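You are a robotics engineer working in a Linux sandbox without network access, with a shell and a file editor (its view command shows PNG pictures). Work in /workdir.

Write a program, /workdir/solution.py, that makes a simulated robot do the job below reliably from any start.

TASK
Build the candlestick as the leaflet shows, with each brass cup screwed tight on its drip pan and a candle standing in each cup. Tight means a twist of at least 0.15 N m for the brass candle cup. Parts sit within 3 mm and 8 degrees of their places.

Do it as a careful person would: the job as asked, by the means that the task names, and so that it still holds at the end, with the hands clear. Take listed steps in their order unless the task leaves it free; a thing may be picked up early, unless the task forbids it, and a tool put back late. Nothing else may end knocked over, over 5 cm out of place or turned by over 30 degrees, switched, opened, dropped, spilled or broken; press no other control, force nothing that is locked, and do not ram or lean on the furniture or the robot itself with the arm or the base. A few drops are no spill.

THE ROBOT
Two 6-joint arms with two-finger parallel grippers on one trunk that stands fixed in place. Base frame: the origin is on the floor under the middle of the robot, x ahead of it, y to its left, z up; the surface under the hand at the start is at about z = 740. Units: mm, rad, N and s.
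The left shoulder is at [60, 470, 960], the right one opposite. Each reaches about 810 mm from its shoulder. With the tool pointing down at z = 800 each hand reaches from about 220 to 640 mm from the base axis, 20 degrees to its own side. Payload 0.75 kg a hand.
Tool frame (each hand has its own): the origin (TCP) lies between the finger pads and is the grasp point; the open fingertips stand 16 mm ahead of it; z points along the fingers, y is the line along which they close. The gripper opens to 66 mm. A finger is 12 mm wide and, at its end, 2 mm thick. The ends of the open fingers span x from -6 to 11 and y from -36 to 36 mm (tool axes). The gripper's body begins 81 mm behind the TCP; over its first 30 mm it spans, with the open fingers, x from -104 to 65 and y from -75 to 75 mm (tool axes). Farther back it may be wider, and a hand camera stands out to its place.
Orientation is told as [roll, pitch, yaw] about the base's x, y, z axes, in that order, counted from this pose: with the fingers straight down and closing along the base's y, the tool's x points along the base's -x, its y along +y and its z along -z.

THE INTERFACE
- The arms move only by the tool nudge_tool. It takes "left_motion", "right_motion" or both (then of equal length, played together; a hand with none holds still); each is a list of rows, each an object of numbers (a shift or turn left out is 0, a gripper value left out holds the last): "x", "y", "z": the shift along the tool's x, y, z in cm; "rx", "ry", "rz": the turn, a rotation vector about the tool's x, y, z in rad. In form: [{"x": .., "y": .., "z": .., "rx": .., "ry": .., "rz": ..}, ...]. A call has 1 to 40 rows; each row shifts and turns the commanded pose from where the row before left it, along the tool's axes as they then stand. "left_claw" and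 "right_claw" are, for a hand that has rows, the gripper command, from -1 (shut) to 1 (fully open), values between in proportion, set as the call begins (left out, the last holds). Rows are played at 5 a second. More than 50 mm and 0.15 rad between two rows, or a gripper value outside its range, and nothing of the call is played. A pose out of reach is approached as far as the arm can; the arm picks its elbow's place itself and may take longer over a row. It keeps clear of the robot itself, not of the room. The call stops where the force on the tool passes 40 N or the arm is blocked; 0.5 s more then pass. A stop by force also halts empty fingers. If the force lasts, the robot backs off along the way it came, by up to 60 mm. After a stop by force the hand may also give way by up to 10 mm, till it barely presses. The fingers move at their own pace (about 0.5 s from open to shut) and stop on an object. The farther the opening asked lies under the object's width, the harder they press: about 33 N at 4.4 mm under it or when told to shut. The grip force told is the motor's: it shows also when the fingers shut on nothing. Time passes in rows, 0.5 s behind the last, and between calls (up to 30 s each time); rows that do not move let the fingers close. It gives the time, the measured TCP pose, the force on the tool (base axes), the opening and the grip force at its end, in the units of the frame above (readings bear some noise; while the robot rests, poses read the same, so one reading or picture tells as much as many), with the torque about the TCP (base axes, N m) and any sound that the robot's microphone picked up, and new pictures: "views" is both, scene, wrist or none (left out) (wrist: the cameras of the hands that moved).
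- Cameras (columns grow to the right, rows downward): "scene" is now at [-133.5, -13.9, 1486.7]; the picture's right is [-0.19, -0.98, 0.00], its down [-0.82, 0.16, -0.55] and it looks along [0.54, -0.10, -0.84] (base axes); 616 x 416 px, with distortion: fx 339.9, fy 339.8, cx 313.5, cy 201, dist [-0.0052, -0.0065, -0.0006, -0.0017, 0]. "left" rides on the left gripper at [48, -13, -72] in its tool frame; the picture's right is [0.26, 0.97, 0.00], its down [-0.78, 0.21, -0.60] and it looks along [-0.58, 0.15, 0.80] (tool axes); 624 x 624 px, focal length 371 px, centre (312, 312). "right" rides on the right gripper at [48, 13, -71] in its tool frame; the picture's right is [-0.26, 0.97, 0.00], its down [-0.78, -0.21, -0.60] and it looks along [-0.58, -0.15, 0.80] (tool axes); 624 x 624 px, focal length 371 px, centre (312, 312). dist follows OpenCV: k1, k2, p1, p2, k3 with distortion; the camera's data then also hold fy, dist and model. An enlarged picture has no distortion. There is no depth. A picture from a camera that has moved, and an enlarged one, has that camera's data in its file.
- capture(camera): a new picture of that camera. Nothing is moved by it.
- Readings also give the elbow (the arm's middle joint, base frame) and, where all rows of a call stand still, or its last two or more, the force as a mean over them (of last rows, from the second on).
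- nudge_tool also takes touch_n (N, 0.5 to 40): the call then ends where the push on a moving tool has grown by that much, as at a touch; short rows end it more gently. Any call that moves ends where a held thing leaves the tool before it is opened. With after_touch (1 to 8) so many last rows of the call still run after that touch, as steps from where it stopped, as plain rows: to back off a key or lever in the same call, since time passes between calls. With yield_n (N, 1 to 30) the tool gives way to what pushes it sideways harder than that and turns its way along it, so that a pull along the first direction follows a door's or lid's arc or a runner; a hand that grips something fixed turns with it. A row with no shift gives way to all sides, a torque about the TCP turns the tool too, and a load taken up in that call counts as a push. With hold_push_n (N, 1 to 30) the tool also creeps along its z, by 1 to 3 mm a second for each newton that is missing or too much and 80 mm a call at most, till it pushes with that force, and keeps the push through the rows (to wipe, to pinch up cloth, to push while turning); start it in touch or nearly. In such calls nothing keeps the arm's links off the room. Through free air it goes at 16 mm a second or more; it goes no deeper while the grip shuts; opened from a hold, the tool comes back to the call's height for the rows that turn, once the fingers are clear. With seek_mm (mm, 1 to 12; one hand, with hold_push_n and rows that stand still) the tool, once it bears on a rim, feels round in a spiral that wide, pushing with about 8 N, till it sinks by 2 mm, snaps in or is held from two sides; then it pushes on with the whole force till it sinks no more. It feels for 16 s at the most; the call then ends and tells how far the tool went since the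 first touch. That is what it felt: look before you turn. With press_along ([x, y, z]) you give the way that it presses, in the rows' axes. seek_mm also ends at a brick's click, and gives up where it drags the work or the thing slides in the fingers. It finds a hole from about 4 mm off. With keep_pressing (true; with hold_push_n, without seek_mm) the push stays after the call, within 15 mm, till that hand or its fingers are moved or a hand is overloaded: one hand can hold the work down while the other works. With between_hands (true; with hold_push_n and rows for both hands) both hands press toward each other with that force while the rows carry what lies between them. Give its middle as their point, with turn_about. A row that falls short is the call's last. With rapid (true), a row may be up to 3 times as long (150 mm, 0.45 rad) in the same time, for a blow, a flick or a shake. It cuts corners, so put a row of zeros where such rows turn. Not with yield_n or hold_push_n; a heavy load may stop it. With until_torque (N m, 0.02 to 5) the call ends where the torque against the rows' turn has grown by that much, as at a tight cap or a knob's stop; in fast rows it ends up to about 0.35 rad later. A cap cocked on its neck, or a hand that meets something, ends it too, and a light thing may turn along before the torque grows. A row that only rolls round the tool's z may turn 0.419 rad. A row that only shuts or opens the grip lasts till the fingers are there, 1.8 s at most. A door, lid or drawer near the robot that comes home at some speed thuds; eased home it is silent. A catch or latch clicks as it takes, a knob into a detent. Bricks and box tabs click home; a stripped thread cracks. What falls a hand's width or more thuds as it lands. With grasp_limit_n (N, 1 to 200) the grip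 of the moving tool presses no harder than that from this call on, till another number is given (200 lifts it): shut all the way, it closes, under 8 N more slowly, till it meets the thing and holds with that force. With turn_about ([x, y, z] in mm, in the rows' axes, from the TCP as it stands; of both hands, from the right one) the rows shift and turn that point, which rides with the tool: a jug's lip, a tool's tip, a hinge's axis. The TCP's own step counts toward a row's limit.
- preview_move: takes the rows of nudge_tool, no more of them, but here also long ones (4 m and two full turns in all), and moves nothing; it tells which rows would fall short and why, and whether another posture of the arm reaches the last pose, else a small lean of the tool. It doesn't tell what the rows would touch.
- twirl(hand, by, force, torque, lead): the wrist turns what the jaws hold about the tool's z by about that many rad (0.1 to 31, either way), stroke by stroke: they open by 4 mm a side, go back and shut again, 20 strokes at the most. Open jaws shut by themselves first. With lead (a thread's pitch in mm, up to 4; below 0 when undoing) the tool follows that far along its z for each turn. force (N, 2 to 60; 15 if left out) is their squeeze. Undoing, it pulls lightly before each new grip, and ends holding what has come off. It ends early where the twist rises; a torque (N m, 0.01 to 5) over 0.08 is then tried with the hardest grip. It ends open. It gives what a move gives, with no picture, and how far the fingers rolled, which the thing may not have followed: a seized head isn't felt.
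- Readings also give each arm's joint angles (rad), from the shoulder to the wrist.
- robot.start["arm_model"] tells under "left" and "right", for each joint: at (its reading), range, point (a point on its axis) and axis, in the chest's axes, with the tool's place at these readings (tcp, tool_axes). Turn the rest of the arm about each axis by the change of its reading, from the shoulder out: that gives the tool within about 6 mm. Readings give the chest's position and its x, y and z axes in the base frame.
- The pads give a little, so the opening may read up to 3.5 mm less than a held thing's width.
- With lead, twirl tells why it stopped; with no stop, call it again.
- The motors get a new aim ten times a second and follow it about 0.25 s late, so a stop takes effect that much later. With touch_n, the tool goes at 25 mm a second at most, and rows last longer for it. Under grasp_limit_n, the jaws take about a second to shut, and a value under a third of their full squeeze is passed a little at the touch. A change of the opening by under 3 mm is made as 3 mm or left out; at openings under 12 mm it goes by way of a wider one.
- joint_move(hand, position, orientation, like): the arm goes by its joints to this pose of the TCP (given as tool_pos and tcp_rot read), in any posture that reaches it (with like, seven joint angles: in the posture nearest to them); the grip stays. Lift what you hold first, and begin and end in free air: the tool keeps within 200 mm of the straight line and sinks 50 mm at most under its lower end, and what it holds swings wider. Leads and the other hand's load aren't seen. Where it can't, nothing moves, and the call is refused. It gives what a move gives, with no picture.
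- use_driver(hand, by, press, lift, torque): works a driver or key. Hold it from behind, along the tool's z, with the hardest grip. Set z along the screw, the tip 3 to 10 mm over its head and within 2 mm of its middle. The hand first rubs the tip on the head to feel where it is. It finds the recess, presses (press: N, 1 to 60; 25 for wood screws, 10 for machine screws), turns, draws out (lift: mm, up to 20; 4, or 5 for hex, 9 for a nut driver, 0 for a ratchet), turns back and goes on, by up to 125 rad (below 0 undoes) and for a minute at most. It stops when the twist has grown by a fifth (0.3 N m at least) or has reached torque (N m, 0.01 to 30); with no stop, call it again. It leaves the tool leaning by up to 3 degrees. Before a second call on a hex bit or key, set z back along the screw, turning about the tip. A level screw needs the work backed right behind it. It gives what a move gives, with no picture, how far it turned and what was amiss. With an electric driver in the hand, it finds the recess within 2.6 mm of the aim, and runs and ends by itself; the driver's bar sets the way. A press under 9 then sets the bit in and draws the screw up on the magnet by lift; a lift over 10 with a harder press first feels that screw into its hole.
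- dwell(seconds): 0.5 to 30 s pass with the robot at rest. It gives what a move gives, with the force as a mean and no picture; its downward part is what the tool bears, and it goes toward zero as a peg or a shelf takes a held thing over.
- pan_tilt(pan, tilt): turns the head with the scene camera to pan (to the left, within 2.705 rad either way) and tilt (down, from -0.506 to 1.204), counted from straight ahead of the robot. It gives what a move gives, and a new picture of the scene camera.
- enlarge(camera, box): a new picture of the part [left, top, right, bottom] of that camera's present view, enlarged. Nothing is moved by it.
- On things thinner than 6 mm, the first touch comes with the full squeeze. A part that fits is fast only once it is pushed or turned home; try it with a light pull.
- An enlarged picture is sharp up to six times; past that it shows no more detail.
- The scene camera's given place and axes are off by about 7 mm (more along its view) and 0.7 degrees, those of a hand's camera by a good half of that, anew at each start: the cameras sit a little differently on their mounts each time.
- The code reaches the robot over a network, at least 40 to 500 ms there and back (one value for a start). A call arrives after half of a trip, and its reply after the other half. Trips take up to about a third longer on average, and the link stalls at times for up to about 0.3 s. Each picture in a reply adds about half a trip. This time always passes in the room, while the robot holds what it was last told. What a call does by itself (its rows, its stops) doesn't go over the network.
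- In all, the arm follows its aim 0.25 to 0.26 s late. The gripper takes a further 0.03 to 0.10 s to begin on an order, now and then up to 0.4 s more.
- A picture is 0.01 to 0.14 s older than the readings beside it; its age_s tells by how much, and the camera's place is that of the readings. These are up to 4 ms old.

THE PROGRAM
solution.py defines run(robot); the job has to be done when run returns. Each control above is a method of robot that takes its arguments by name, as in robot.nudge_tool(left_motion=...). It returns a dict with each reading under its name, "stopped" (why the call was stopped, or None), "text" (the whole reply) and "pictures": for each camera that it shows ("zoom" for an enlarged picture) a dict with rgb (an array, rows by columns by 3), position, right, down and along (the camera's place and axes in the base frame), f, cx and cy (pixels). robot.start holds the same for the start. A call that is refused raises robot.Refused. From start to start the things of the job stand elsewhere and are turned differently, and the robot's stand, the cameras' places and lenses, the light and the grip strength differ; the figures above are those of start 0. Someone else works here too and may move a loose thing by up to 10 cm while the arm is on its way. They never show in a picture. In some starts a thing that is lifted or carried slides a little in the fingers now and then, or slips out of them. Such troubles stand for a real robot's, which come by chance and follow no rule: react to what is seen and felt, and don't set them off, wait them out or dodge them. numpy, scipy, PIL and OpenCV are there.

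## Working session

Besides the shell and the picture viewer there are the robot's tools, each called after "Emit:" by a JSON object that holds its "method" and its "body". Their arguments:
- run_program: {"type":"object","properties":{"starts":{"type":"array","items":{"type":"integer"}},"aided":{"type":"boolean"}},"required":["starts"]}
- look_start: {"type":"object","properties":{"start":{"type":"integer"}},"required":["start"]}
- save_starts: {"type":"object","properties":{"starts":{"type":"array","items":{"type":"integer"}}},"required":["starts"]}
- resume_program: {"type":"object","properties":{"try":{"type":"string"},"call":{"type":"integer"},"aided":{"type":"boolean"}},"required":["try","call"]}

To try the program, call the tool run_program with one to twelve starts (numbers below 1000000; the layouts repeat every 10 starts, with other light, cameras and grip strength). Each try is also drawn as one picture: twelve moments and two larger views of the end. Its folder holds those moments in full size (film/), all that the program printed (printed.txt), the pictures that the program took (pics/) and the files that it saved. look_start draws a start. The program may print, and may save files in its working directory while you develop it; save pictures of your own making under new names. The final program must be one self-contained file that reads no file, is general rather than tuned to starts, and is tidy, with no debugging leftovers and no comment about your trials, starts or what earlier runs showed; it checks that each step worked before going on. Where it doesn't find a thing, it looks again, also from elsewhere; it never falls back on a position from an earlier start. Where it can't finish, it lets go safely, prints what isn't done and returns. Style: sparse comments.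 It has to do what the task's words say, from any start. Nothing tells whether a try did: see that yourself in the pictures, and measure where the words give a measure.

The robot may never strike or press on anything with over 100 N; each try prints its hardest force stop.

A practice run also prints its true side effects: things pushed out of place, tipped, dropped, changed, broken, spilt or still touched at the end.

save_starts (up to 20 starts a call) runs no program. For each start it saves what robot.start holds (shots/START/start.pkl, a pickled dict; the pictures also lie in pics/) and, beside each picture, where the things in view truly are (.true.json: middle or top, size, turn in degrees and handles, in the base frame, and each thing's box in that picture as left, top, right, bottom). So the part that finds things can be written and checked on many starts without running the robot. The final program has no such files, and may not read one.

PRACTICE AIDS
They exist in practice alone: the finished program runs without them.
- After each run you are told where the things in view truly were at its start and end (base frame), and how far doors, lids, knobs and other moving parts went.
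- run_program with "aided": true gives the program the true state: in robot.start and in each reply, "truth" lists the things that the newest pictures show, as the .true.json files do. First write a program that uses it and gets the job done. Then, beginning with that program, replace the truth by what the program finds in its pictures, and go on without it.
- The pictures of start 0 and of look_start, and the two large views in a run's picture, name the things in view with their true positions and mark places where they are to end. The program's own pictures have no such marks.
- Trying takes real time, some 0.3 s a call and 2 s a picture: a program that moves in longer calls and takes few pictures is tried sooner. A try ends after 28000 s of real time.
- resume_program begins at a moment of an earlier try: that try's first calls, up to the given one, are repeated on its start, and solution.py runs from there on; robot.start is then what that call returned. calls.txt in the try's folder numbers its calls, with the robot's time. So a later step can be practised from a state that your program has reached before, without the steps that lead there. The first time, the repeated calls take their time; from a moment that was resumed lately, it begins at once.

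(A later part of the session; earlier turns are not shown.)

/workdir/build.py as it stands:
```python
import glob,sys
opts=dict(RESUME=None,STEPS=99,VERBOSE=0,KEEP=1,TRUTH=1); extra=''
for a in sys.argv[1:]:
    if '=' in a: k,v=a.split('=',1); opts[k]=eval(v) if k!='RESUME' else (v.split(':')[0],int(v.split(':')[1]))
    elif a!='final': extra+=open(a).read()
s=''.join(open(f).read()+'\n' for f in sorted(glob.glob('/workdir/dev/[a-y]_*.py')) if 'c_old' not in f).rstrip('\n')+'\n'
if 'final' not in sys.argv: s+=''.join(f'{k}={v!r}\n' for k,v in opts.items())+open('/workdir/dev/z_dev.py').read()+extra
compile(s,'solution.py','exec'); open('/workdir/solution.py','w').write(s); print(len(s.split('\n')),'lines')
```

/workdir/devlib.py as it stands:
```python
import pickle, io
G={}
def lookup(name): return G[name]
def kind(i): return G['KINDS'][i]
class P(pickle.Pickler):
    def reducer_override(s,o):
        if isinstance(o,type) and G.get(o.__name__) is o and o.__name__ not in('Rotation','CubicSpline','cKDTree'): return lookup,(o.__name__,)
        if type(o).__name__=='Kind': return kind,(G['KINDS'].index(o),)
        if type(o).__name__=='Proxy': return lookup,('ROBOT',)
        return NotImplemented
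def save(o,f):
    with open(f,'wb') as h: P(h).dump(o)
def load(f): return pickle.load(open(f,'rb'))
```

```bash
cd /workdir/dev; cat j_skills.py k_job.py z_dev.py build.py
```

```text
# ---------------------------------------------------------------- picking up, setting down, fitting on

class Slot:
    """A place on the candlestick: on which part, where on it, and how far above it a part first meets its guide."""

    def __init__(self, kind, carrier, local, entry):
        self.kind, self.carrier, self.local, self.entry, self.part, self.done = kind, carrier, local, entry, None, False

    def planned(self, site):
        return site if self.carrier is None else self.carrier.planned(site) @ self.local

    @property
    def T(self):
        return self.carrier.part.T @ self.local


PAN_FLOOR, CUP_FLOOR = 3.0, 11.9
STROKE, TIGHT = 2.7, 0.3
PLAY = {BALL: (0.4, 0.4, 0.3, 0.01, 0.01, 0.06), SPACER: (0.4, 0.4, 0.4, 0.015, 0.015, 0.06),
        LONG: (0.4, 0.4, 0.4, 0.015, 0.015, 0.06), SHORT: (0.4, 0.4, 0.5, 0.015, 0.015, 0.06),
        PAN: (0.5, 0.5, 0.3, 0.015, 0.015, 0.003), CUP: (0.3, 0.3, 0.5, 0.01, 0.01, 0.003), CANDLE: (1, 1, 1.5, 0.03, 0.03, 0.003)}


def make_slots():
    """The leaflet's places in its order, the foot first."""
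    slots, z = [Slot(FOOT, None, np.eye(4), 0)], POST_BASE
    for kind, thickness, turn in ((BALL, 40, 0), (LONG, LONG.hub, 0), (SPACER, 34, 0), (SHORT, SHORT.hub, np.pi / 2)):
        slots.append(Slot(kind, slots[0], frame(UP * z, rot_z(turn)), POST_TOP - z))
        z += thickness
    studs = [(arm, (s * arm.kind.reach, 0, arm.kind.seat), arm.kind.stud) for arm in (slots[2], slots[4]) for s in (1, -1)]
    studs.append((slots[4], (0, 0, SHORT.hub), POST_TOP - z))
    cups = [Slot(CUP, arm, frame(at + UP * PAN_FLOOR), length - PAN_FLOOR) for arm, at, length in studs]
    return (slots + [Slot(PAN, arm, frame(at), length) for arm, at, length in studs] + cups
            + [Slot(CANDLE, cup, frame(UP * CUP_FLOOR), CUP.height - CUP_FLOOR) for cup in cups])


def hover_over(kind, G, T):
    """Where the open fingers wait before they go down round a part, from the grasp."""
    if kind is FOOT:
        return -42 * G[..., :3, 2] * (1, 1, 0) / np.linalg.norm(G[..., :2, 2], axis=-1, keepdims=True) + 14 * UP
    top = (spheres_at(kind, T) @ (0, 0, 1, 1)).max()
    return UP * np.maximum(top + 32 - G[..., 2, 3], 42)[..., None]


class Skills(Eyes):
    def __init__(self, robot):
        super().__init__(robot)
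        self.slots = make_slots()
        self.slots[0].part = self.foot
        self.parked = set()

    def parking(self, hand):
        side = np.sign(SHOULDER[hand.name][1])
        return frame((280, side * 500, 1060), rot_z(side * 0.13) @ DOWNWARD)

    def park(self, hand):
        if hand.name not in self.parked:
            self.travel(hand, self.parking(hand), alone=False)
            self.parked.add(hand.name)

    def travel(self, hand, goal, opening=None, look=False, alone=True):
        for other in self.hands if alone else ():
            if other is not hand:
                self.park(other)
        self.parked.discard(hand.name)
        load = spheres_at(hand.held.kind, hand.held.local) if hand.held else NOTHING
        path = route(hand, goal, hand.width if hand.held else max(hand.width, opening or 0), self.obstacles(hand.held), load)
        hand.follow(path, 0.8 if hand.held else 1.0, opening, look)

    def pick(self, hand, part, grasp, grasps):
        """Takes the part and lifts it; false if it turns out to lie otherwise than planned."""
        planned = part.T
        hover = hover_over(part.kind, planned @ grasp, planned)
        self.travel(hand, shifted(planned @ grasp, hover), grasps.opening, look=True)
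        if not self.look(hand, part):
            part.known = False
            raise Trouble("the %s is not where it was" % part.kind.name)
        change = untwist(inv(planned) @ part.T)
        if norm(change[:3]) > 8 or norm(change[3:]) > 0.17:
            return False
        G = part.T @ grasp
        if norm((hand.T[:3, 3] - hover - G[:3, 3])[:2]) > 4:
            hand.go(shifted(G, 0.8 * hover))
        hand.go(shifted(G, 9 * UP))
        held_at = apply(inv(grasp), UP * part.kind.grip[0])
        hand.sink(held_at, apply(G, held_at), 4.5, 0.9)
        width = hand.grip(0)
        if not -4 < width - grasps.width < 2.5:
            hand.grip(grasps.opening)
            part.loosen(in_own_axes(part.T, (4, 4, 0, 0, 0, 0.1 * bool(part.kind.symmetry))))
            part.turn_known = False
            hand.go(shifted(G, hover))
            raise Trouble("the fingers did not shut on the %s" % part.kind.name)
        local = inv(hand.T) @ part.T
        local[1, 3] -= apply(local, UP * part.kind.grip[0])[1]
        part.put(hand.tool, local, in_own_axes(local, (1.0, 0.3, 1.0, 0.012, 0.035, 0.03)))
        hand.held, hand.unloaded = part, hand.trim.copy()
        if part.kind is not FOOT:
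            hand.go(shifted(hand.T, 30 * UP))
        return True

    def check_hold(self, hand, *sought):
        part = hand.held
        part.loosen(in_own_axes(part.local, (0.3, 0.05, 0.3, 0.003, 0.015, 0.003)))
        if hand.width < part.kind.grip[2] - 6:
            hand.held, part.known = None, False
            raise Trouble("the %s slipped out of the fingers" % part.kind.name)
        return self.look(hand, part, *sought)

    def let_go(self, hand, opening=None):
        part, T = hand.held, hand.held.T
        hand.grip(opening or min(hand.width + 15, 66))
        hand.held, hand.trim = None, hand.unloaded
        return part, T

    def set_down(self, hand, goal):
        part = hand.held
        self.travel(hand, shifted(goal @ inv(part.local), 24 * UP), look=True)
        self.check_hold(hand)
        G = goal @ inv(part.local)
        hand.go(shifted(G, 8 * UP))
        hand.sink(np.zeros(3), G[:3, 3] - 1.0 * UP, give=4)
        self.leave(hand)

    def leave(self, hand):
        """Opens the fingers on a part that stands on the table, and sees that it does."""
        part, T = self.let_go(hand)
        G, rest = hand.T, rest_of(T)
        part.lay(resting(part.kind, rest, apply(T, part.kind.shape.middle), heading(T[:3, 0])), 1.5, 0.04)
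        hand.go(shifted(G, hover_over(part.kind, G, part.T)), look=True)
        if not self.look(hand, part):
            part.known = False
            raise Trouble("the %s did not stay where it was put" % part.kind.name)

    def around(self, T, *but):
        """The obstacles apart from those on the axis of T, and those on it."""
        spheres = self.obstacles(*but)
        on_axis = np.linalg.norm(spheres[:, :2] - T[:2, 3], axis=1) < 23
        return spheres[~on_axis], spheres[on_axis]

    def shake(self):
        """Allows for what a touch may have done to the candlestick."""
        self.foot.loosen(variances(0.4, 0.4, 0, 0, 0, 0.008))
        for slot in self.slots[1:]:
            if slot.part is not None and slot.kind is not CUP:
                slot.part.loosen(variances(*PLAY[slot.kind]) * 0.25)

    def line_up(self, hand, slot, spin):
        """Brings the held part just over its guide; gives the tool frame for each height of the part over its place."""
        part, carrier = hand.held, slot.carrier.part
        at = lambda lift: slot.T @ frame(UP * lift, spin) @ inv(part.local)
        over = at(slot.entry + 22)
        spheres, between = self.around(slot.T, part)
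        for back in (34, 20, 0):
            aside = shifted(over, -back * unit(over[:3, 0] * (1, 1, 0)))
            q = hand.solve(aside[None])
            if leeway(q)[0] > 0.01 and room(hand, q, hand.width, spheres, between, spheres_at(part.kind, part.local))[0] > 8:
                break
        self.travel(hand, aside, look=True)
        self.check_hold(hand, carrier)
        if not self.fits[part].believed or not any(fit.believed for p, fit in self.fits.items() if p.mounted or p is self.foot):
            raise Trouble("the %s or its place is not in sight" % part.kind.name)
        hand.go(at(slot.entry + 21))
        hand.go(at(slot.entry + 12), look=True)
        self.check_hold(hand, carrier)
        hand.sink(part.local[:3, 3], apply(slot.T, UP * (slot.entry + 2)), within=0.45)
        return at

    def height_over(self, part, slot):
        return apply(inv(slot.T), part.T[:3, 3])[2]

    def fit_on(self, hand, slot, spin):
        """Lowers the held part over its post or stud, or into its cup, and lets go."""
        part = hand.held
        for _ in range(4):
            at = self.line_up(hand, slot, spin)
            _, between = self.around(slot.T, part)
            lowest = next(lift for lift in np.arange(-2.0, 200, 2) if box_gap(at(lift)[None], BODY, between)[0] > 5)
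            guided = max(slot.entry - (27 if slot.entry > 25 else 6), lowest)
            hand.sink(part.local[:3, 3], apply(slot.T, UP * guided), within=1.5)
            stuck = self.height_over(part, slot) > max(guided, 0) + 2.5
            if not stuck:
                hand.sink(part.local[:3, 3], apply(slot.T, UP * lowest), 14 if guided > 25 else 4, give=4)
                stuck = self.height_over(part, slot) > max(lowest, 0) + 3.5
            self.shake()
            if not stuck:
                break
            hand.go(at(slot.entry + 22))
        else:
            raise Trouble("the %s would not go on" % part.kind.name)
        self.let_go(hand)
        self.settle(hand, part, slot, spin)

    def mount(self, part, slot, spin):
        part.put(slot.carrier.part, slot.local @ frame(R=spin), variances(*PLAY[part.kind]))
        part.mounted, slot.part = True, part

    def unmount(self, slot):
        slot.part.mounted = slot.part.known = slot.done = False
        slot.part = None

    def settle(self, hand, part, slot, spin):
        """Draws the open hand back and sees that the part sits in its place."""
        self.mount(part, slot, spin)
        G = hand.T
        top = max((s[2] + s[3] for s in self.around(slot.T)[1]))
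        hand.go(shifted(G, 22 * UP), look=True)
        seen = self.look(hand, part) or self.fits[part].points < 30
        hand.go(shifted(G, UP * max(top + 30 - G[2, 3], 30)))
        error = untwist(inv(slot.local @ frame(R=spin)) @ part.local)
        if not seen or norm(error[:3]) > 3 or norm(error[3:5]) > 0.12:
            raise Trouble("the %s does not sit in its place" % part.kind.name)
        slot.done = True

    def screw_on(self, hand, slot, spin):
        """Sets the cup on its stud and gives it the first turn without letting go."""
        part = hand.held
        q = hand.solve(slot.T @ frame(UP * (slot.entry + 10), spin) @ inv(part.local))
        spin = rot_z(q[5] + STROKE) @ spin
        for _ in range(4):
            at = self.line_up(hand, slot, spin)
            hand.sink(part.local[:3, 3], apply(slot.T, UP * 2.5), 2.5, within=1.2, give=3.5)
            self.shake()
            hand.roll(STROKE - hand.q[5], 0.7, look=True)
            if self.check_hold(hand) and self.height_over(part, slot) < slot.entry - 3.3:
                break
            hand.roll(-STROKE - hand.q[5])
            hand.go(at(slot.entry + 22))
        else:
            raise Trouble("the cup would not go on its stud")
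        self.let_go(hand, 36)
        self.mount(part, slot, np.eye(3))
        part.local = shifted(part.local, 3.5 * UP)
        self.tighten(hand, slot)

    def tighten(self, hand, slot):
        """Turns the cup stroke by stroke, with the open fingers round it, until the wrist feels it tight."""
        part, grip = slot.part, CUP.grip[0] + CUP.grip[1]
        for stroke in range(10):
            hand.roll(-STROKE - hand.q[5], look=True)
            self.shake()
            part.loosen(variances(0, 0, 0.8, 0, 0, 0))
            self.look(hand, part)
            hand.sink(-hand.flange.local[:3, 3], apply(part.T, UP * grip), within=1.2)
            if not -3 < hand.grip(0) - CUP.grip[2] < 2:
                hand.grip(44)
                hand.go(shifted(hand.T, 45 * UP))
                self.unmount(slot)
                raise Trouble("the cup came off its stud")
            hand.roll(STROKE - hand.q[5], until_torque=0.17)
            twist_felt = hand.felt_twist()
            for _ in range(6 if hand.reply["stopped"] or twist_felt > 0.15 else 0):
                if twist_felt < TIGHT and hand.q[5] < STROKE + 0.1:
                    hand.roll(0.09, rest=2)
                    twist_felt = max(twist_felt, hand.felt_twist())
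            hand.grip(36)
            if twist_felt > 0.85 * TIGHT:
                break
        else:
            raise Trouble("the cup does not come tight")
        self.settle(hand, part, slot, np.eye(3))

# ---------------------------------------------------------------- the job

def flat_gaps(X, spheres):
    """Distance seen from above between points and spheres."""
    return np.linalg.norm(X[..., None, :2] - spheres[:, :2], axis=-1) - spheres[:, 3]


def reach_of(hand, X):
    return np.linalg.norm(np.asarray(X)[..., :2] - SHOULDER[hand.name][:2], axis=-1)


class Job(Skills):
    def __init__(self, robot):
        super().__init__(robot)
        self.grasps = {(kind, rest): Grasps(kind, rest) for kind in KINDS for rest in (UPRIGHT, LYING) if rest == UPRIGHT or kind.side}
        self.site = None

    # -- getting to know the table and the hands

    def begin(self):
        for hand in self.hands:
            lifted = hand.line(hand.T, raised(hand, hand.T, 1050))
            hand.follow(np.vstack([lifted, hand.solve(self.parking(hand))]))
            self.parked.add(hand.name)
        view = self.overview()
        colours = Colours(view)
        self.adopt(view, self.scene, colours=colours)
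        self.ground = Ground(view, colours, self.bodies(self.scene))
        for hand in self.hands:
            self.calibrate(hand)

    def calibrate(self, hand):
        side, checks = np.sign(SHOULDER[hand.name][1]), 0
        for x, y, turn, lean in ((400, 130, 0.0, 0.0), (420, 280, 1.3, -0.35), (400, 200, -1.5, -0.4)):
            X = np.array([x, side * y, 985.0])
            goal = frame(X, rot_z(heading(X - SHOULDER[hand.name]) + side * turn) @ rot_y(lean) @ DOWNWARD)
            self.travel(hand, raised(hand, goal, 985), 44, look=True)
            checks += self.check_fingers(hand, View.of(hand.reply["pictures"][hand.name]))
            self.look(hand)
        if not checks:
            raise Trouble("the %s camera does not see its fingers" % hand.name)

    def search(self):
        for hand in self.hands:
            self.park(hand)
        view = self.overview()
        for part in self.parts:
            if part.known and part.parent is None:
                part.known = self.measure(view, self.scene, part, least=0.4).believed or part.known
        self.adopt(view, self.scene)
        self.adopt(view, self.scene, (UPRIGHT, LYING))

    # -- where the candlestick is to stand

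    def planned_spheres(self, site, kind):
        """The candlestick as it will be by the time that the last part of this kind is fetched."""
        last = max(i for i, slot in enumerate(self.slots) if slot.kind is kind) + (kind.count > 1)
        return np.vstack([spheres_at(slot.kind, slot.planned(site)) for slot in self.slots[:last]])
< truncated lines 322-422 >
...if order.index(part) < able.count([hand]):
                return [hand]
        return [hand for hand in self.hands if any(hand in hands for hands in able)]

    def lack(self, part, T, hands, reach):
        """What is still to be done about a part at the frames T before it can be fitted."""
        middle = T[:, :3, 3] + T[:, :3, :3] @ part.kind.shape.middle
        beyond = np.min([reach_of(hand, middle) for hand in hands], 0) - reach
        return np.where(T[:, 2, 2] < 0.7, 8.0, np.maximum(3.0 * (self.way_gap(part.kind, T, self.site) < 0),
                                                       np.where(beyond > 0, 3.5 + beyond / 100, 0)))

    def spots(self, part, rest):
        """Free places on the table, and how crowded each is."""
        kind = part.kind
        X = np.stack(np.meshgrid(np.arange(235, 680, 18.0), np.arange(-430, 470, 18.0), [TABLE]), -1).reshape(-1, 3)
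        spheres = self.obstacles(part)
        X = X[self.ground.carries(X, 34) & (flat_gaps(X, spheres).min(1) > 32) & (np.min([reach_of(h, X) for h in self.hands], 0) > 230)]
        yaws = np.arange(0, np.pi, np.pi / 8) if kind.symmetry == 2 else np.arange(0, 2 * np.pi, np.pi / 4) if rest == LYING else [0]
        X = X[::2] if len(yaws) > 1 else X
        T = np.array([shifted(resting(kind, rest, yaw=yaw), x * (1, 1, 0)) for x in X for yaw in yaws])
        S = kind.spheres[::3] if len(kind.spheres) > 12 else kind.spheres
        points = T[:, None, :3, 3] + S[:, :3] @ T[:, :3, :3].transpose(0, 2, 1)
        tall = spheres[:, 2] + spheres[:, 3] > TABLE + 50
        gaps = np.min([cKDTree(spheres[m, :2]).query(points[..., :2])[0] - extra for m, extra in ((~tall, 10), (tall, 18))], 0) - S[:, 3]
        ok = (gaps.min(1) > (14 if kind.symmetry == 2 else 22)) & self.ground.carries(points, 14).all(1)
        return T[ok], 2.5 * np.exp(-gaps.min(1)[ok] / 30)

    def pick_costs(self, hand, part):
        grasps = self.grasps[part.kind, rest_of(part.T)]
        G = part.T @ grasps.G
        return grasps, rate(hand, G, grasps.opening, self.obstacles(part), hover_over(part.kind, G, part.T))

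    def relay(self, part, hands, reach):
        """Moves a part to a better place on the table; false if there is none to be reached."""
        kind, now = part.kind, self.lack(part, part.T[None], hands, reach)[0]
        picks = [(hand,) + self.pick_costs(hand, part) for hand in self.hands]
        picks = [p for p in picks if np.isfinite(p[2]).any()]
        spheres, best = self.obstacles(part), (np.inf,)
        for rest in (UPRIGHT, LYING) if rest_of(part.T) == LYING else (UPRIGHT,):
            if np.isfinite(best[0]):
                break
            T, crowding = self.spots(part, rest)
            lack = self.lack(part, T, hands, reach)
            worth = np.where((lack < now - 0.4) | (rest == LYING), lack + crowding, np.inf) + np.linalg.norm(T[:, :3, 3] - part.T[:3, 3], axis=1) / 500
            worth += np.maximum(np.min([reach_of(hand, T[:, :3, 3]) for hand in hands], 0) - 520, 0) / 100
            for hand, grasps, first in picks:
                families = grasps.families(0 if rest == UPRIGHT and kind.symmetry != 2 else max(kind.symmetry, 1))
                wanted = np.isin(families, families[np.isfinite(first)])
                tried, hits = np.zeros((0, 4, 4)), 0
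                for k in np.argsort(worth):
                    if worth[k] + first.min() >= best[0] or hits > 7 or len(tried) > 90:
                        break
                    if reach_of(hand, T[k, :3, 3]) > 730 or (np.abs(tried - T[k]) * (60, 60, 60, 1)).max((1, 2), initial=0).min(initial=99) < 30:
                        continue
                    tried = np.concatenate([tried, T[k:k + 1]])
                    G = T[k] @ grasps.G
                    second = rate(hand, G, grasps.opening, spheres, hover_over(kind, G, T[k]), wanted=wanted)
                    cost, i, j = best_pair(first, second, families)
                    if rest == LYING and np.isfinite(cost):
                        steep = np.abs(grasps.table[:, 1]) < 60
                        cost += min(rate(h, G, grasps.opening, spheres, 45 * UP, wanted=steep).min() for h in self.hands)
                    hits += np.isfinite(cost)
                    best = min(best, (cost + worth[k], hand, grasps, i, T[k] @ grasps.G[j] @ inv(grasps.G[i])), key=lambda b: b[0])
        if not np.isfinite(best[0]):
            return False
        _, hand, grasps, i, goal = best
        if self.pick(hand, part, grasps.G[i], grasps):
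            self.set_down(hand, goal)
        return True

    def tidy(self):
        """Makes one move towards a clear site with all cups upright; false if there is none to make."""
        for kind in (LONG, SHORT, CANDLE, BALL, SPACER, PAN, CUP):
            for part in sorted((p for p in self.of_kind(kind) if p.known and not p.mounted), key=lambda p: (rest_of(p.T), p.middle[0])):
                hands, reach = self.hands_for(part), 570 if kind is CUP else 2000
                if self.lack(part, part.T[None], hands, reach)[0] > 0 and self.relay(part, hands, reach):
                    return True
        return False

    # -- building

    def place_costs(self, hand, slot, grasps, wanted=True):
        lift = {BALL: 36, LONG: 8}.get(slot.kind, 0)
        G = slot.T @ frame(UP * lift) @ grasps.G
        spheres, between = self.around(slot.T)
        return rate(hand, G, grasps.opening, spheres, UP * (slot.entry + 24 - lift), between,
                    wanted & (np.abs(grasps.table[:, 1]) < (1 if slot.kind is CUP else 46)))

    def build(self, slots):
        """Fills one of these places, or brings a part nearer for it."""
        kind = slots[0].kind
        grasps = self.grasps[kind, UPRIGHT]
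        families = grasps.families(kind.symmetry)
        parts = [p for p in self.of_kind(kind) if p.known and not p.mounted]
        picks = [(hand, p, self.pick_costs(hand, p)[1]) for p in parts if rest_of(p.T) == UPRIGHT for hand in self.hands_for(p)]
        best, able = (np.inf,), set()
        for slot in slots:
            for hand in self.hands:
                second = self.place_costs(hand, slot, grasps)
                if np.isfinite(second).any():
                    able.add(hand)
                for _, part, first in (p for p in picks if p[0] is hand):
                    cost, i, j = best_pair(first, second, families)
                    cost += (slot.T[2, 3] / 12 - reach_of(hand, slot.T[:3, 3]) / 40) * (kind.count > 1) + 0.3 * (hand.name in self.parked)
                    best = min(best, (cost, hand, part, slot, i, j), key=lambda b: b[0])
        if not np.isfinite(best[0]):
            if not any(self.relay(part, [h for h in self.hands_for(part) if h in able], 540) for part in parts if able):
                raise Trouble("no way is found to fit the %s" % kind.name)
            return
        _, hand, part, slot, i, j = best
        on_axis = frame(hand.flange.local[:3, 3] * (1, 1, 0) * (kind is CUP))
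        if self.pick(hand, part, grasps.G[i] @ on_axis, grasps):
            spin = (grasps.G[j] @ inv(grasps.G[i]))[:3, :3]
            (self.screw_on if kind is CUP else self.fit_on)(hand, slot, spin)

    def step(self):
        """Does the next piece of work; false when all is done."""
        open_slots = [slot for slot in self.slots if not slot.done]
        if not open_slots:
            return False
        self.ground.refresh(self.scene.T)
        if not all(p.known for p in self.parts):
            self.search()
        if self.site is None:
            self.choose_site()
        if open_slots[0].kind is not FOOT:
            self.build([slot for slot in open_slots if slot.kind is open_slots[0].kind])
        elif not self.tidy():
            self.drag_foot()
        return True

# ================= DEV =================
import sys, os, time, pickle, traceback, builtins
sys.path.insert(0,'/workdir')
import devlib
devlib.G=globals()
np.set_printoptions(suppress=True,linewidth=200,precision=1)
LOG=open('log.txt','w',buffering=1)
def print(*a): builtins.print(f'[{ROBOT.n} {ROBOT.t:.0f}]',*a,file=LOG)
class Proxy:
    def __init__(s,r): s.r=r; s.start=r.start; s.Refused=r.Refused; s.n=RESUME[1] if RESUME else 0; s.t=r.start.get('time_s',0); s.truth=r.start.get('truth',[])
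    def __getattr__(s,name):
        f=getattr(s.r,name)
        def call(**k):
            r=f(**k); s.n+=1; s.t=r.get('time_s',s.t)
            if r.get('truth'): s.truth=r['truth']
            extra=[l for l in r['text'].split('\n') if not l.startswith(('left','right','chest','head','time_s'))]
            if extra and name not in('enlarge','capture','pan_tilt') and any('picture' not in l and 'torque grew' not in l for l in extra): print('  TEXT',name,' | '.join(extra)[:700])
            return r
        return call
def truth_of(p):
    key={'foot':'candlestick foot','candle':'beeswax','cup':'cup','long arm':'long','short arm':'short'}.get(p.kind.name,p.kind.name)
    ts=[t for t in ROBOT.truth if key in t['name']]
    if not ts: return None
    t=min(ts,key=lambda t:norm(np.array(t['centre'])-p.middle))
    return t if norm(np.array(t['centre'])-p.middle)<45 else None
def overlay(job,hand,name):
    v=job.view; img=(255*(v.rgb/255.)**0.7).astype(np.uint8)
    for p,f in job.fits.items():
        line=Outline(v,[(p.kind.shape,f.T)]+overlapping(v,p.kind.shape,f.T,job.bodies(hand.camera,p)),1,5)
        for q in line.uv: cv2.circle(img,(int(q[0]*16),int(q[1]*16)),14,(0,255,0) if f.believed else (255,0,0),-1,cv2.LINE_AA,4)
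    cv2.putText(img,name,(4,16),0,.6,(255,255,0),2); cv2.imwrite(f'o{name}.jpg',img[...,::-1])
def wrap_method(cls,name,after=None,before=None):
    f=getattr(cls,name)
    def g(self,*a,**k):
        if before: before(self,*a,**k)
        r=f(self,*a,**k)
        if after: after(self,r,*a,**k)
        return r
    setattr(cls,name,g)
def before_look(job,hand,*sought):
    job.prior={p:inv(hand.T)@p.T for p in sought}
    pic=hand.reply.get('pictures',{}).get(hand.name)
    if KEEP and pic is not None:
        h,g=job.__dict__.pop('view',None),job.ground; job.ground=None; gr=job.__dict__.pop('grasps'); job.fits=None; w=job.wide; job.wide=None
        other=[(o,o.reply) for o in job.hands if o is not hand]
        for o,r in other: o.reply={k:v for k,v in r.items() if k!='pictures'}
        devlib.save((job,hand,sought),f'k{ROBOT.n}.pkl'); job.ground=g; job.grasps=gr; job.wide=w
def after_look(job,r,hand,*sought):
    out=[]
    for p,f in job.fits.items():
        s=f"{p.kind.name[:3]}{f.share:.2f}{'' if f.believed else '!'}"
        if p in sought:
            d=untwist(inv(job.prior[p])@inv(hand.T)@p.T); R=p.T[:3,:3]; s+=f"/{f.count} d{R@d[:3]} r{np.degrees(R@d[3:])}"
            t=truth_of(p)
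            if t and TRUTH: s+=f" e{p.middle-t['centre']}"+(f"y{np.degrees(wrap(heading(p.T[:3,0])-np.radians(t['yaw']),2*np.pi/p.kind.symmetry)):.0f}" if p.kind.symmetry else '')+(f"t{t['tilt']}" if t['tilt'] not in(0,90) else '')
        out.append(s)
    print('  look',hand.name[0],' '.join(out)); overlay(job,hand,str(ROBOT.n))
wrap_method(Eyes,'look',after_look,before_look)
MOVES=open('moves.txt','w',buffering=1)
def before_follow(h,*a,**k): h.q0=h.q.copy(); h.side0=h.side.copy()
def after_follow(h,r,path,pace=1,opening=None,look=False,free=True):
    if free: builtins.print(HANDS.index(h.name),KINDS.index(h.held.kind) if h.held else -1,pace,*h.side0,*h.side,*np.r_[h.q0,h.q,backward(h.name,h.command),path[-1]].round(5),file=MOVES)
    if VERBOSE:
        d=untwist(inv(h.pose(np.array(path[-1])))@h.T); print('    mv',h.name[0],h.T[:3,3],'miss',h.T[:3,:3]@d[:3],'F',np.array(h.reply[h.name+'_ft_force']),'w',h.width,'' if free else 'contact')
wrap_method(Hand,'follow',after_follow,before_follow)
wrap_method(Hand,'grip',lambda h,r,*a,**k:print('  grip',a[0],'->',r,h.reply[h.name+'_grip_force']))
def before_sink(h,point,target,*a,**k): h.dbg=[target-apply(h.T,point)]; h.dbgp=(point,target)
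STEPF=open('steps.txt','w',buffering=1)
def before_step(h,dq,**k): h.q0=h.q.copy(); h.side0=h.side.copy(); h.u0=backward(h.name,h.command)
def after_step(h,r,dq,**k):
    builtins.print(ROBOT.n,HANDS.index(h.name),KINDS.index(h.held.kind) if h.held else -1,*h.side0,*h.side,*np.r_[h.q0,h.q,h.u0,backward(h.name,h.command),dq].round(5),file=STEPF)
    if getattr(h,'dbgp',None): h.dbg.append(h.dbgp[1]-apply(h.T,h.dbgp[0]))
def after_sink(h,r,*a,**k): print('  sink',r,' '.join('%.1f,%.1f,%.1f'%tuple(-m) for m in h.dbg),'Fz',h.reply[h.name+'_ft_force'][2]); h.dbgp=None
wrap_method(Hand,'sink',after_sink,before_sink); wrap_method(Hand,'step',after_step,before_step)
wrap_method(Skills,'pick',None,lambda j,h,p,g,gs:print('PICK',h.name,p.kind.name,'rest',rest_of(p.T),p.middle,'tilt',round(np.degrees(np.arccos(np.clip(-(p.T@g)[2,2],-1,1)))),'q',h.solve(p.T@g)))
wrap_method(Hand,'roll',lambda h,r,a,*x,**k:print('  roll',round(a,2),'->',h.q[5].round(2),'M',round(h.felt_twist(),2),(h.reply['stopped'] or '')[:12]))
wrap_method(Skills,'screw_on',None,lambda j,h,s,sp:print('SCREW',s.T[:3,3]))
wrap_method(Skills,'set_down',None,lambda j,h,g:print('DOWN',g[:3,3],'rest',rest_of(g)))
wrap_method(Skills,'fit_on',None,lambda j,h,s,sp:print('FIT',s.kind.name,s.T[:3,3]))
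wrap_method(Skills,'height_over',lambda j,r,p,s:print('  height',round(r,1),'lateral',apply(inv(s.T),p.T[:3,3])[:2]))
wrap_method(Skills,'settle',lambda j,r,h,p,s,sp:print('  seated',(lambda e:(e[:3],np.degrees(e[3:])))(untwist(inv(s.local@frame(R=sp))@p.local))))
wrap_method(Eyes,'check_fingers',lambda j,r,h,v:print('  fingers',r,inv(h.camera.local)[:3,3]))
wrap_method(Job,'choose_site',lambda j,r:print('SITE',j.site[:2,3],round(np.degrees(heading(j.site[:3,0])))))
wrap_method(Job,'calibrate',lambda j,r,h:print('  bias',1000*h.linkage.bias[:6],h.linkage.bias[6:],'flange',h.flange.local[:3,3]))
wrap_method(Eyes,'adopt',lambda j,r,*a,**k:print('  adopt: unknown',[p.kind.name for p in j.parts if not p.known]))
def checkpoint(job):
    job.view=job.fits=None
    for h in job.hands: h.reply={k:v for k,v in h.reply.items() if k!='pictures'}
    gr=job.__dict__.pop('grasps'); devlib.save(job,f'c{ROBOT.n}.pkl'); job.grasps=gr; print('STEP',f'cpu {time.process_time():.0f}')
wrap_method(Job,'step',None,checkpoint)
def run(robot):
    global ROBOT
    ROBOT=Proxy(robot)
    try:
        if RESUME:
            job=devlib.load(f'/workdir/runs/{RESUME[0]}/c{RESUME[1]}.pkl')
            for h in job.hands: h.trim=h.trim.mean(0) if h.trim.ndim>1 else h.trim
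            job.grasps={(kind, rest): Grasps(kind, rest) for kind in KINDS for rest in (UPRIGHT, LYING) if rest == UPRIGHT or kind.side}
        else:
            job=Job(ROBOT); job.begin()
        main(job)
    except BaseException:
        print(traceback.format_exc()[-900:])
    builtins.print('calls',ROBOT.n,'cpu',round(time.process_time()))
def main(job):
    for i in range(STEPS):
        if not job.step(): break
    else: checkpoint(job)cat: build.py: No such file or directory
```

```bash
cd /workdir/dev; sed -n 55,165p k_job.py; cat ../build.py; cat ../lg.sh; cat ../devlib.py
```

```text
    def planned_spheres(self, site, kind):
        """The candlestick as it will be by the time that the last part of this kind is fetched."""
        last = max(i for i, slot in enumerate(self.slots) if slot.kind is kind) + (kind.count > 1)
        return np.vstack([spheres_at(slot.kind, slot.planned(site)) for slot in self.slots[:last]])

    def way_gap(self, kind, T, site):
        """By how much parts at the frames T keep out of the way of the foot and of the growing candlestick."""
        built = self.planned_spheres(site, kind)
        X = T[:, None, :3, 3] + kind.spheres[:, :3] @ T[:, :3, :3].transpose(0, 2, 1)
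        margin = kind.spheres[:, 3] + (26 if kind is CANDLE else 12)
        gaps = (flat_gaps(X, built[::2]).min(2) - margin).min(1)
        if not self.slots[0].done:
            track = balls(np.linspace(self.foot.T[:3, 3], site[:3, 3], 12), 64)
            gaps = np.minimum(gaps, (flat_gaps(X, track).min(2) - margin).min(1))
        grip = apply(resting(kind, UPRIGHT), UP * (kind.grip[0] + kind.grip[1]))[2]
        access = np.where(built[:, 2] + built[:, 3] > grip + 62, 78, 30 + kind.grip[2] / 2)
        return np.minimum(gaps, (flat_gaps(T[:, :3, 3] + T[:, :3, :3] @ kind.shape.middle, built) - access).min(1))

    def screwers(self, site):
        """For each cup's place, the hands that can stand upright over it."""
        able = []
        for slot in self.slots:
            if slot.kind is CUP:
                X = apply(slot.planned(site), UP * (slot.entry + 30.5 + 24))
                G = [frame(X, rot_z(heading(X - SHOULDER[hand.name])) @ DOWNWARD) for hand in self.hands]
                able.append([hand for hand, T in zip(self.hands, G) if hand.solve(T)[2] > 0.36])
        return able

    def drag_plan(self, site):
        """The best hand and grasp for sliding the foot to the site, and the foot's frames on the way."""
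        grasps, best = self.grasps[FOOT, UPRIGHT], (np.inf,)
        start = self.foot.T
        goal = site @ frame(R=rot_z(np.pi / 2 * np.round(heading(site[:3, :3].T @ start[:3, 0]) / (np.pi / 2))))
        way = np.array([blend(start, goal, s) for s in np.linspace(0, 1, 9)])
        for hand in self.hands:
            G = way[:, None] @ grasps.G
            q = hand.solve(G)
            spare = leeway(q).min(0)
            cost = np.where((spare > 0.02) & (np.abs(np.diff(q, axis=0)).max((0, 2)) < 0.45), 0.1 / (spare + 0.03), np.inf)
            cost += (grasps.table[:, 2] / 60) ** 2
            for step in (0, 8) if np.isfinite(cost).any() else ():
                hover = hover_over(FOOT, G[step], way[step])
                cost += 0.5 * rate(hand, G[step], grasps.opening, self.drag_obstacles, hover, wanted=np.isfinite(cost))
            best = min(best, (cost.min(), hand, grasps.G[cost.argmin()], way), key=lambda b: b[0])
        return best

    def choose_site(self):
        rated, loose = [], [p for p in self.parts[1:] if p.known]
        cups = np.array([p.middle for p in self.of_kind(CUP) if p.known])
        nearer = [(reach_of(hand, cups) < reach_of(other, cups) + 40).sum() for hand, other in (self.hands, self.hands[::-1])]
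        for x in range(300, 391, 15):
            for y in range(-100, 101, 25):
                for turn in np.radians(np.arange(-90, 90, 15)):
                    site = frame((x, y, TABLE), rot_z(heading(self.foot.T[:3, 0]) + turn))
                    studs = np.array([slot.planned(site)[:3, 3] for slot in self.slots if slot.kind is CUP])
                    able = self.screwers(site)
                    if all(able) and studs[:, 0].min() > 240 and self.ground.carries(site[:3, 3], 72):
                        strain = sum((np.maximum(reach_of(hand, studs) - 560, 0) ** 2).sum() for hand in self.hands) / 120 ** 2
                        handed = sum(max(able.count([hand]) - n, 0) for hand, n in zip(self.hands, nearer))
                        rated.append((strain + 1.2 * handed + (wrap(turn, np.pi / 2) / 0.6) ** 2, site))
        rated = sorted(rated, key=lambda r: r[0])[:60]
        rated = [(cost + sum(self.way_gap(p.kind, p.T[None], site)[0] < 0 for p in loose if p.kind is not CUP)
                  + 10 * (gap(self.planned_spheres(site, CANDLE), self.ground.spheres) < 15), site) for cost, site in rated]
        self.drag_obstacles, best = self.ground.spheres, (np.inf,)
        for cost, site in sorted(rated, key=lambda r: r[0]):
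            if cost + 2 < best[0]:
                best = min(best, (cost + self.drag_plan(site)[0], site), key=lambda b: b[0])
        if not np.isfinite(best[0]):
            raise Trouble("no place is found for the foot")
        self.site = best[1]

    def drag_foot(self):
        self.drag_obstacles = self.obstacles(self.foot)
        cost, *plan = self.drag_plan(self.site)
        if not np.isfinite(cost):
            self.site = None
            raise Trouble("the foot can't be brought to its place")
        hand, grasp, way = plan
        if not self.pick(hand, self.foot, grasp, self.grasps[FOOT, UPRIGHT]):
            return
        grip = inv(self.foot.local)
        path = np.vstack([hand.line(a @ grip, b @ grip) for a, b in zip(way, way[1:])])
        hand.follow(path, 0.3, free=False)
        for _ in range(3):
            miss = (way[-1] - self.foot.T)[:3, 3] * (1, 1, 0)
            if norm(miss) > 4:
                hand.step(hand.solve(shifted(hand.T, miss)) - hand.q)
        self.leave(hand)
        if norm((self.foot.T - self.site)[:2, 3]) < 12:
            self.stand_foot()

    def stand_foot(self):
        quarter = np.pi / 2 * np.round(heading(self.foot.T[:3, :3].T @ self.site[:3, 0]) / (np.pi / 2))
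        self.foot.lay(self.foot.T @ frame(R=rot_z(quarter)), 1.0, 0.02)
        self.site, self.slots[0].done = self.foot.T, True

    # -- clearing the site, standing cups up, bringing parts nearer

    def hands_for(self, part):
        if part.kind is not CUP:
            return self.hands
        able = [hands for hands, slot in zip(self.screwers(self.site), (s for s in self.slots if s.kind is CUP)) if not slot.done]
        cups = sorted((p for p in self.of_kind(CUP) if p.known and not p.mounted), key=lambda p: -p.middle[1])
        for hand, order in zip(self.hands, (cups, cups[::-1])):
            if order.index(part) < able.count([hand]):
                return [hand]
        return [hand for hand in self.hands if any(hand in hands for hands in able)]

    def lack(self, part, T, hands, reach):
        """What is still to be done about a part at the frames T before it can be fitted."""
import glob,sys
opts=dict(RESUME=None,STEPS=99,VERBOSE=0,KEEP=1,TRUTH=1); extra=''
for a in sys.argv[1:]:
    if '=' in a: k,v=a.split('=',1); opts[k]=eval(v) if k!='RESUME' else (v.split(':')[0],int(v.split(':')[1]))
    elif a!='final': extra+=open(a).read()
s=''.join(open(f).read()+'\n' for f in sorted(glob.glob('/workdir/dev/[a-y]_*.py')) if 'c_old' not in f).rstrip('\n')+'\n'
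if 'final' not in sys.argv: s+=''.join(f'{k}={v!r}\n' for k,v in opts.items())+open('/workdir/dev/z_dev.py').read()+extra
compile(s,'solution.py','exec'); open('/workdir/solution.py','w').write(s); print(len(s.split('\n')),'lines')
#!/bin/bash
# brief log
grep -v "  grip\|    mv\|STEP\|roll -" runs/$1/log.txt | sed -E 's/(\] e\[[^]]*\][yt0-9-]*|r\[[^]]*\])( [a-z]{3}[01]\.[0-9]{2}!?)+$/\1/; s/ r\[[^]]*\]//g; s/  +/ /g; s/^\[([0-9]+) [0-9]+\]/\1/; s/sink (True|False) ([^ ]+) .* ([^ ]+ [^ ]+ Fz)/sink \1 \2 .. \3/' | cut -c1-${2:-170}
import pickle, io
G={}
def lookup(name): return G[name]
def kind(i): return G['KINDS'][i]
class P(pickle.Pickler):
    def reducer_override(s,o):
        if isinstance(o,type) and G.get(o.__name__) is o and o.__name__ not in('Rotation','CubicSpline','cKDTree'): return lookup,(o.__name__,)
        if type(o).__name__=='Kind': return kind,(G['KINDS'].index(o),)
        if type(o).__name__=='Proxy': return lookup,('ROBOT',)
        return NotImplemented
def save(o,f):
    with open(f,'wb') as h: P(h).dump(o)
def load(f): return pickle.load(open(f,'rb'))
```

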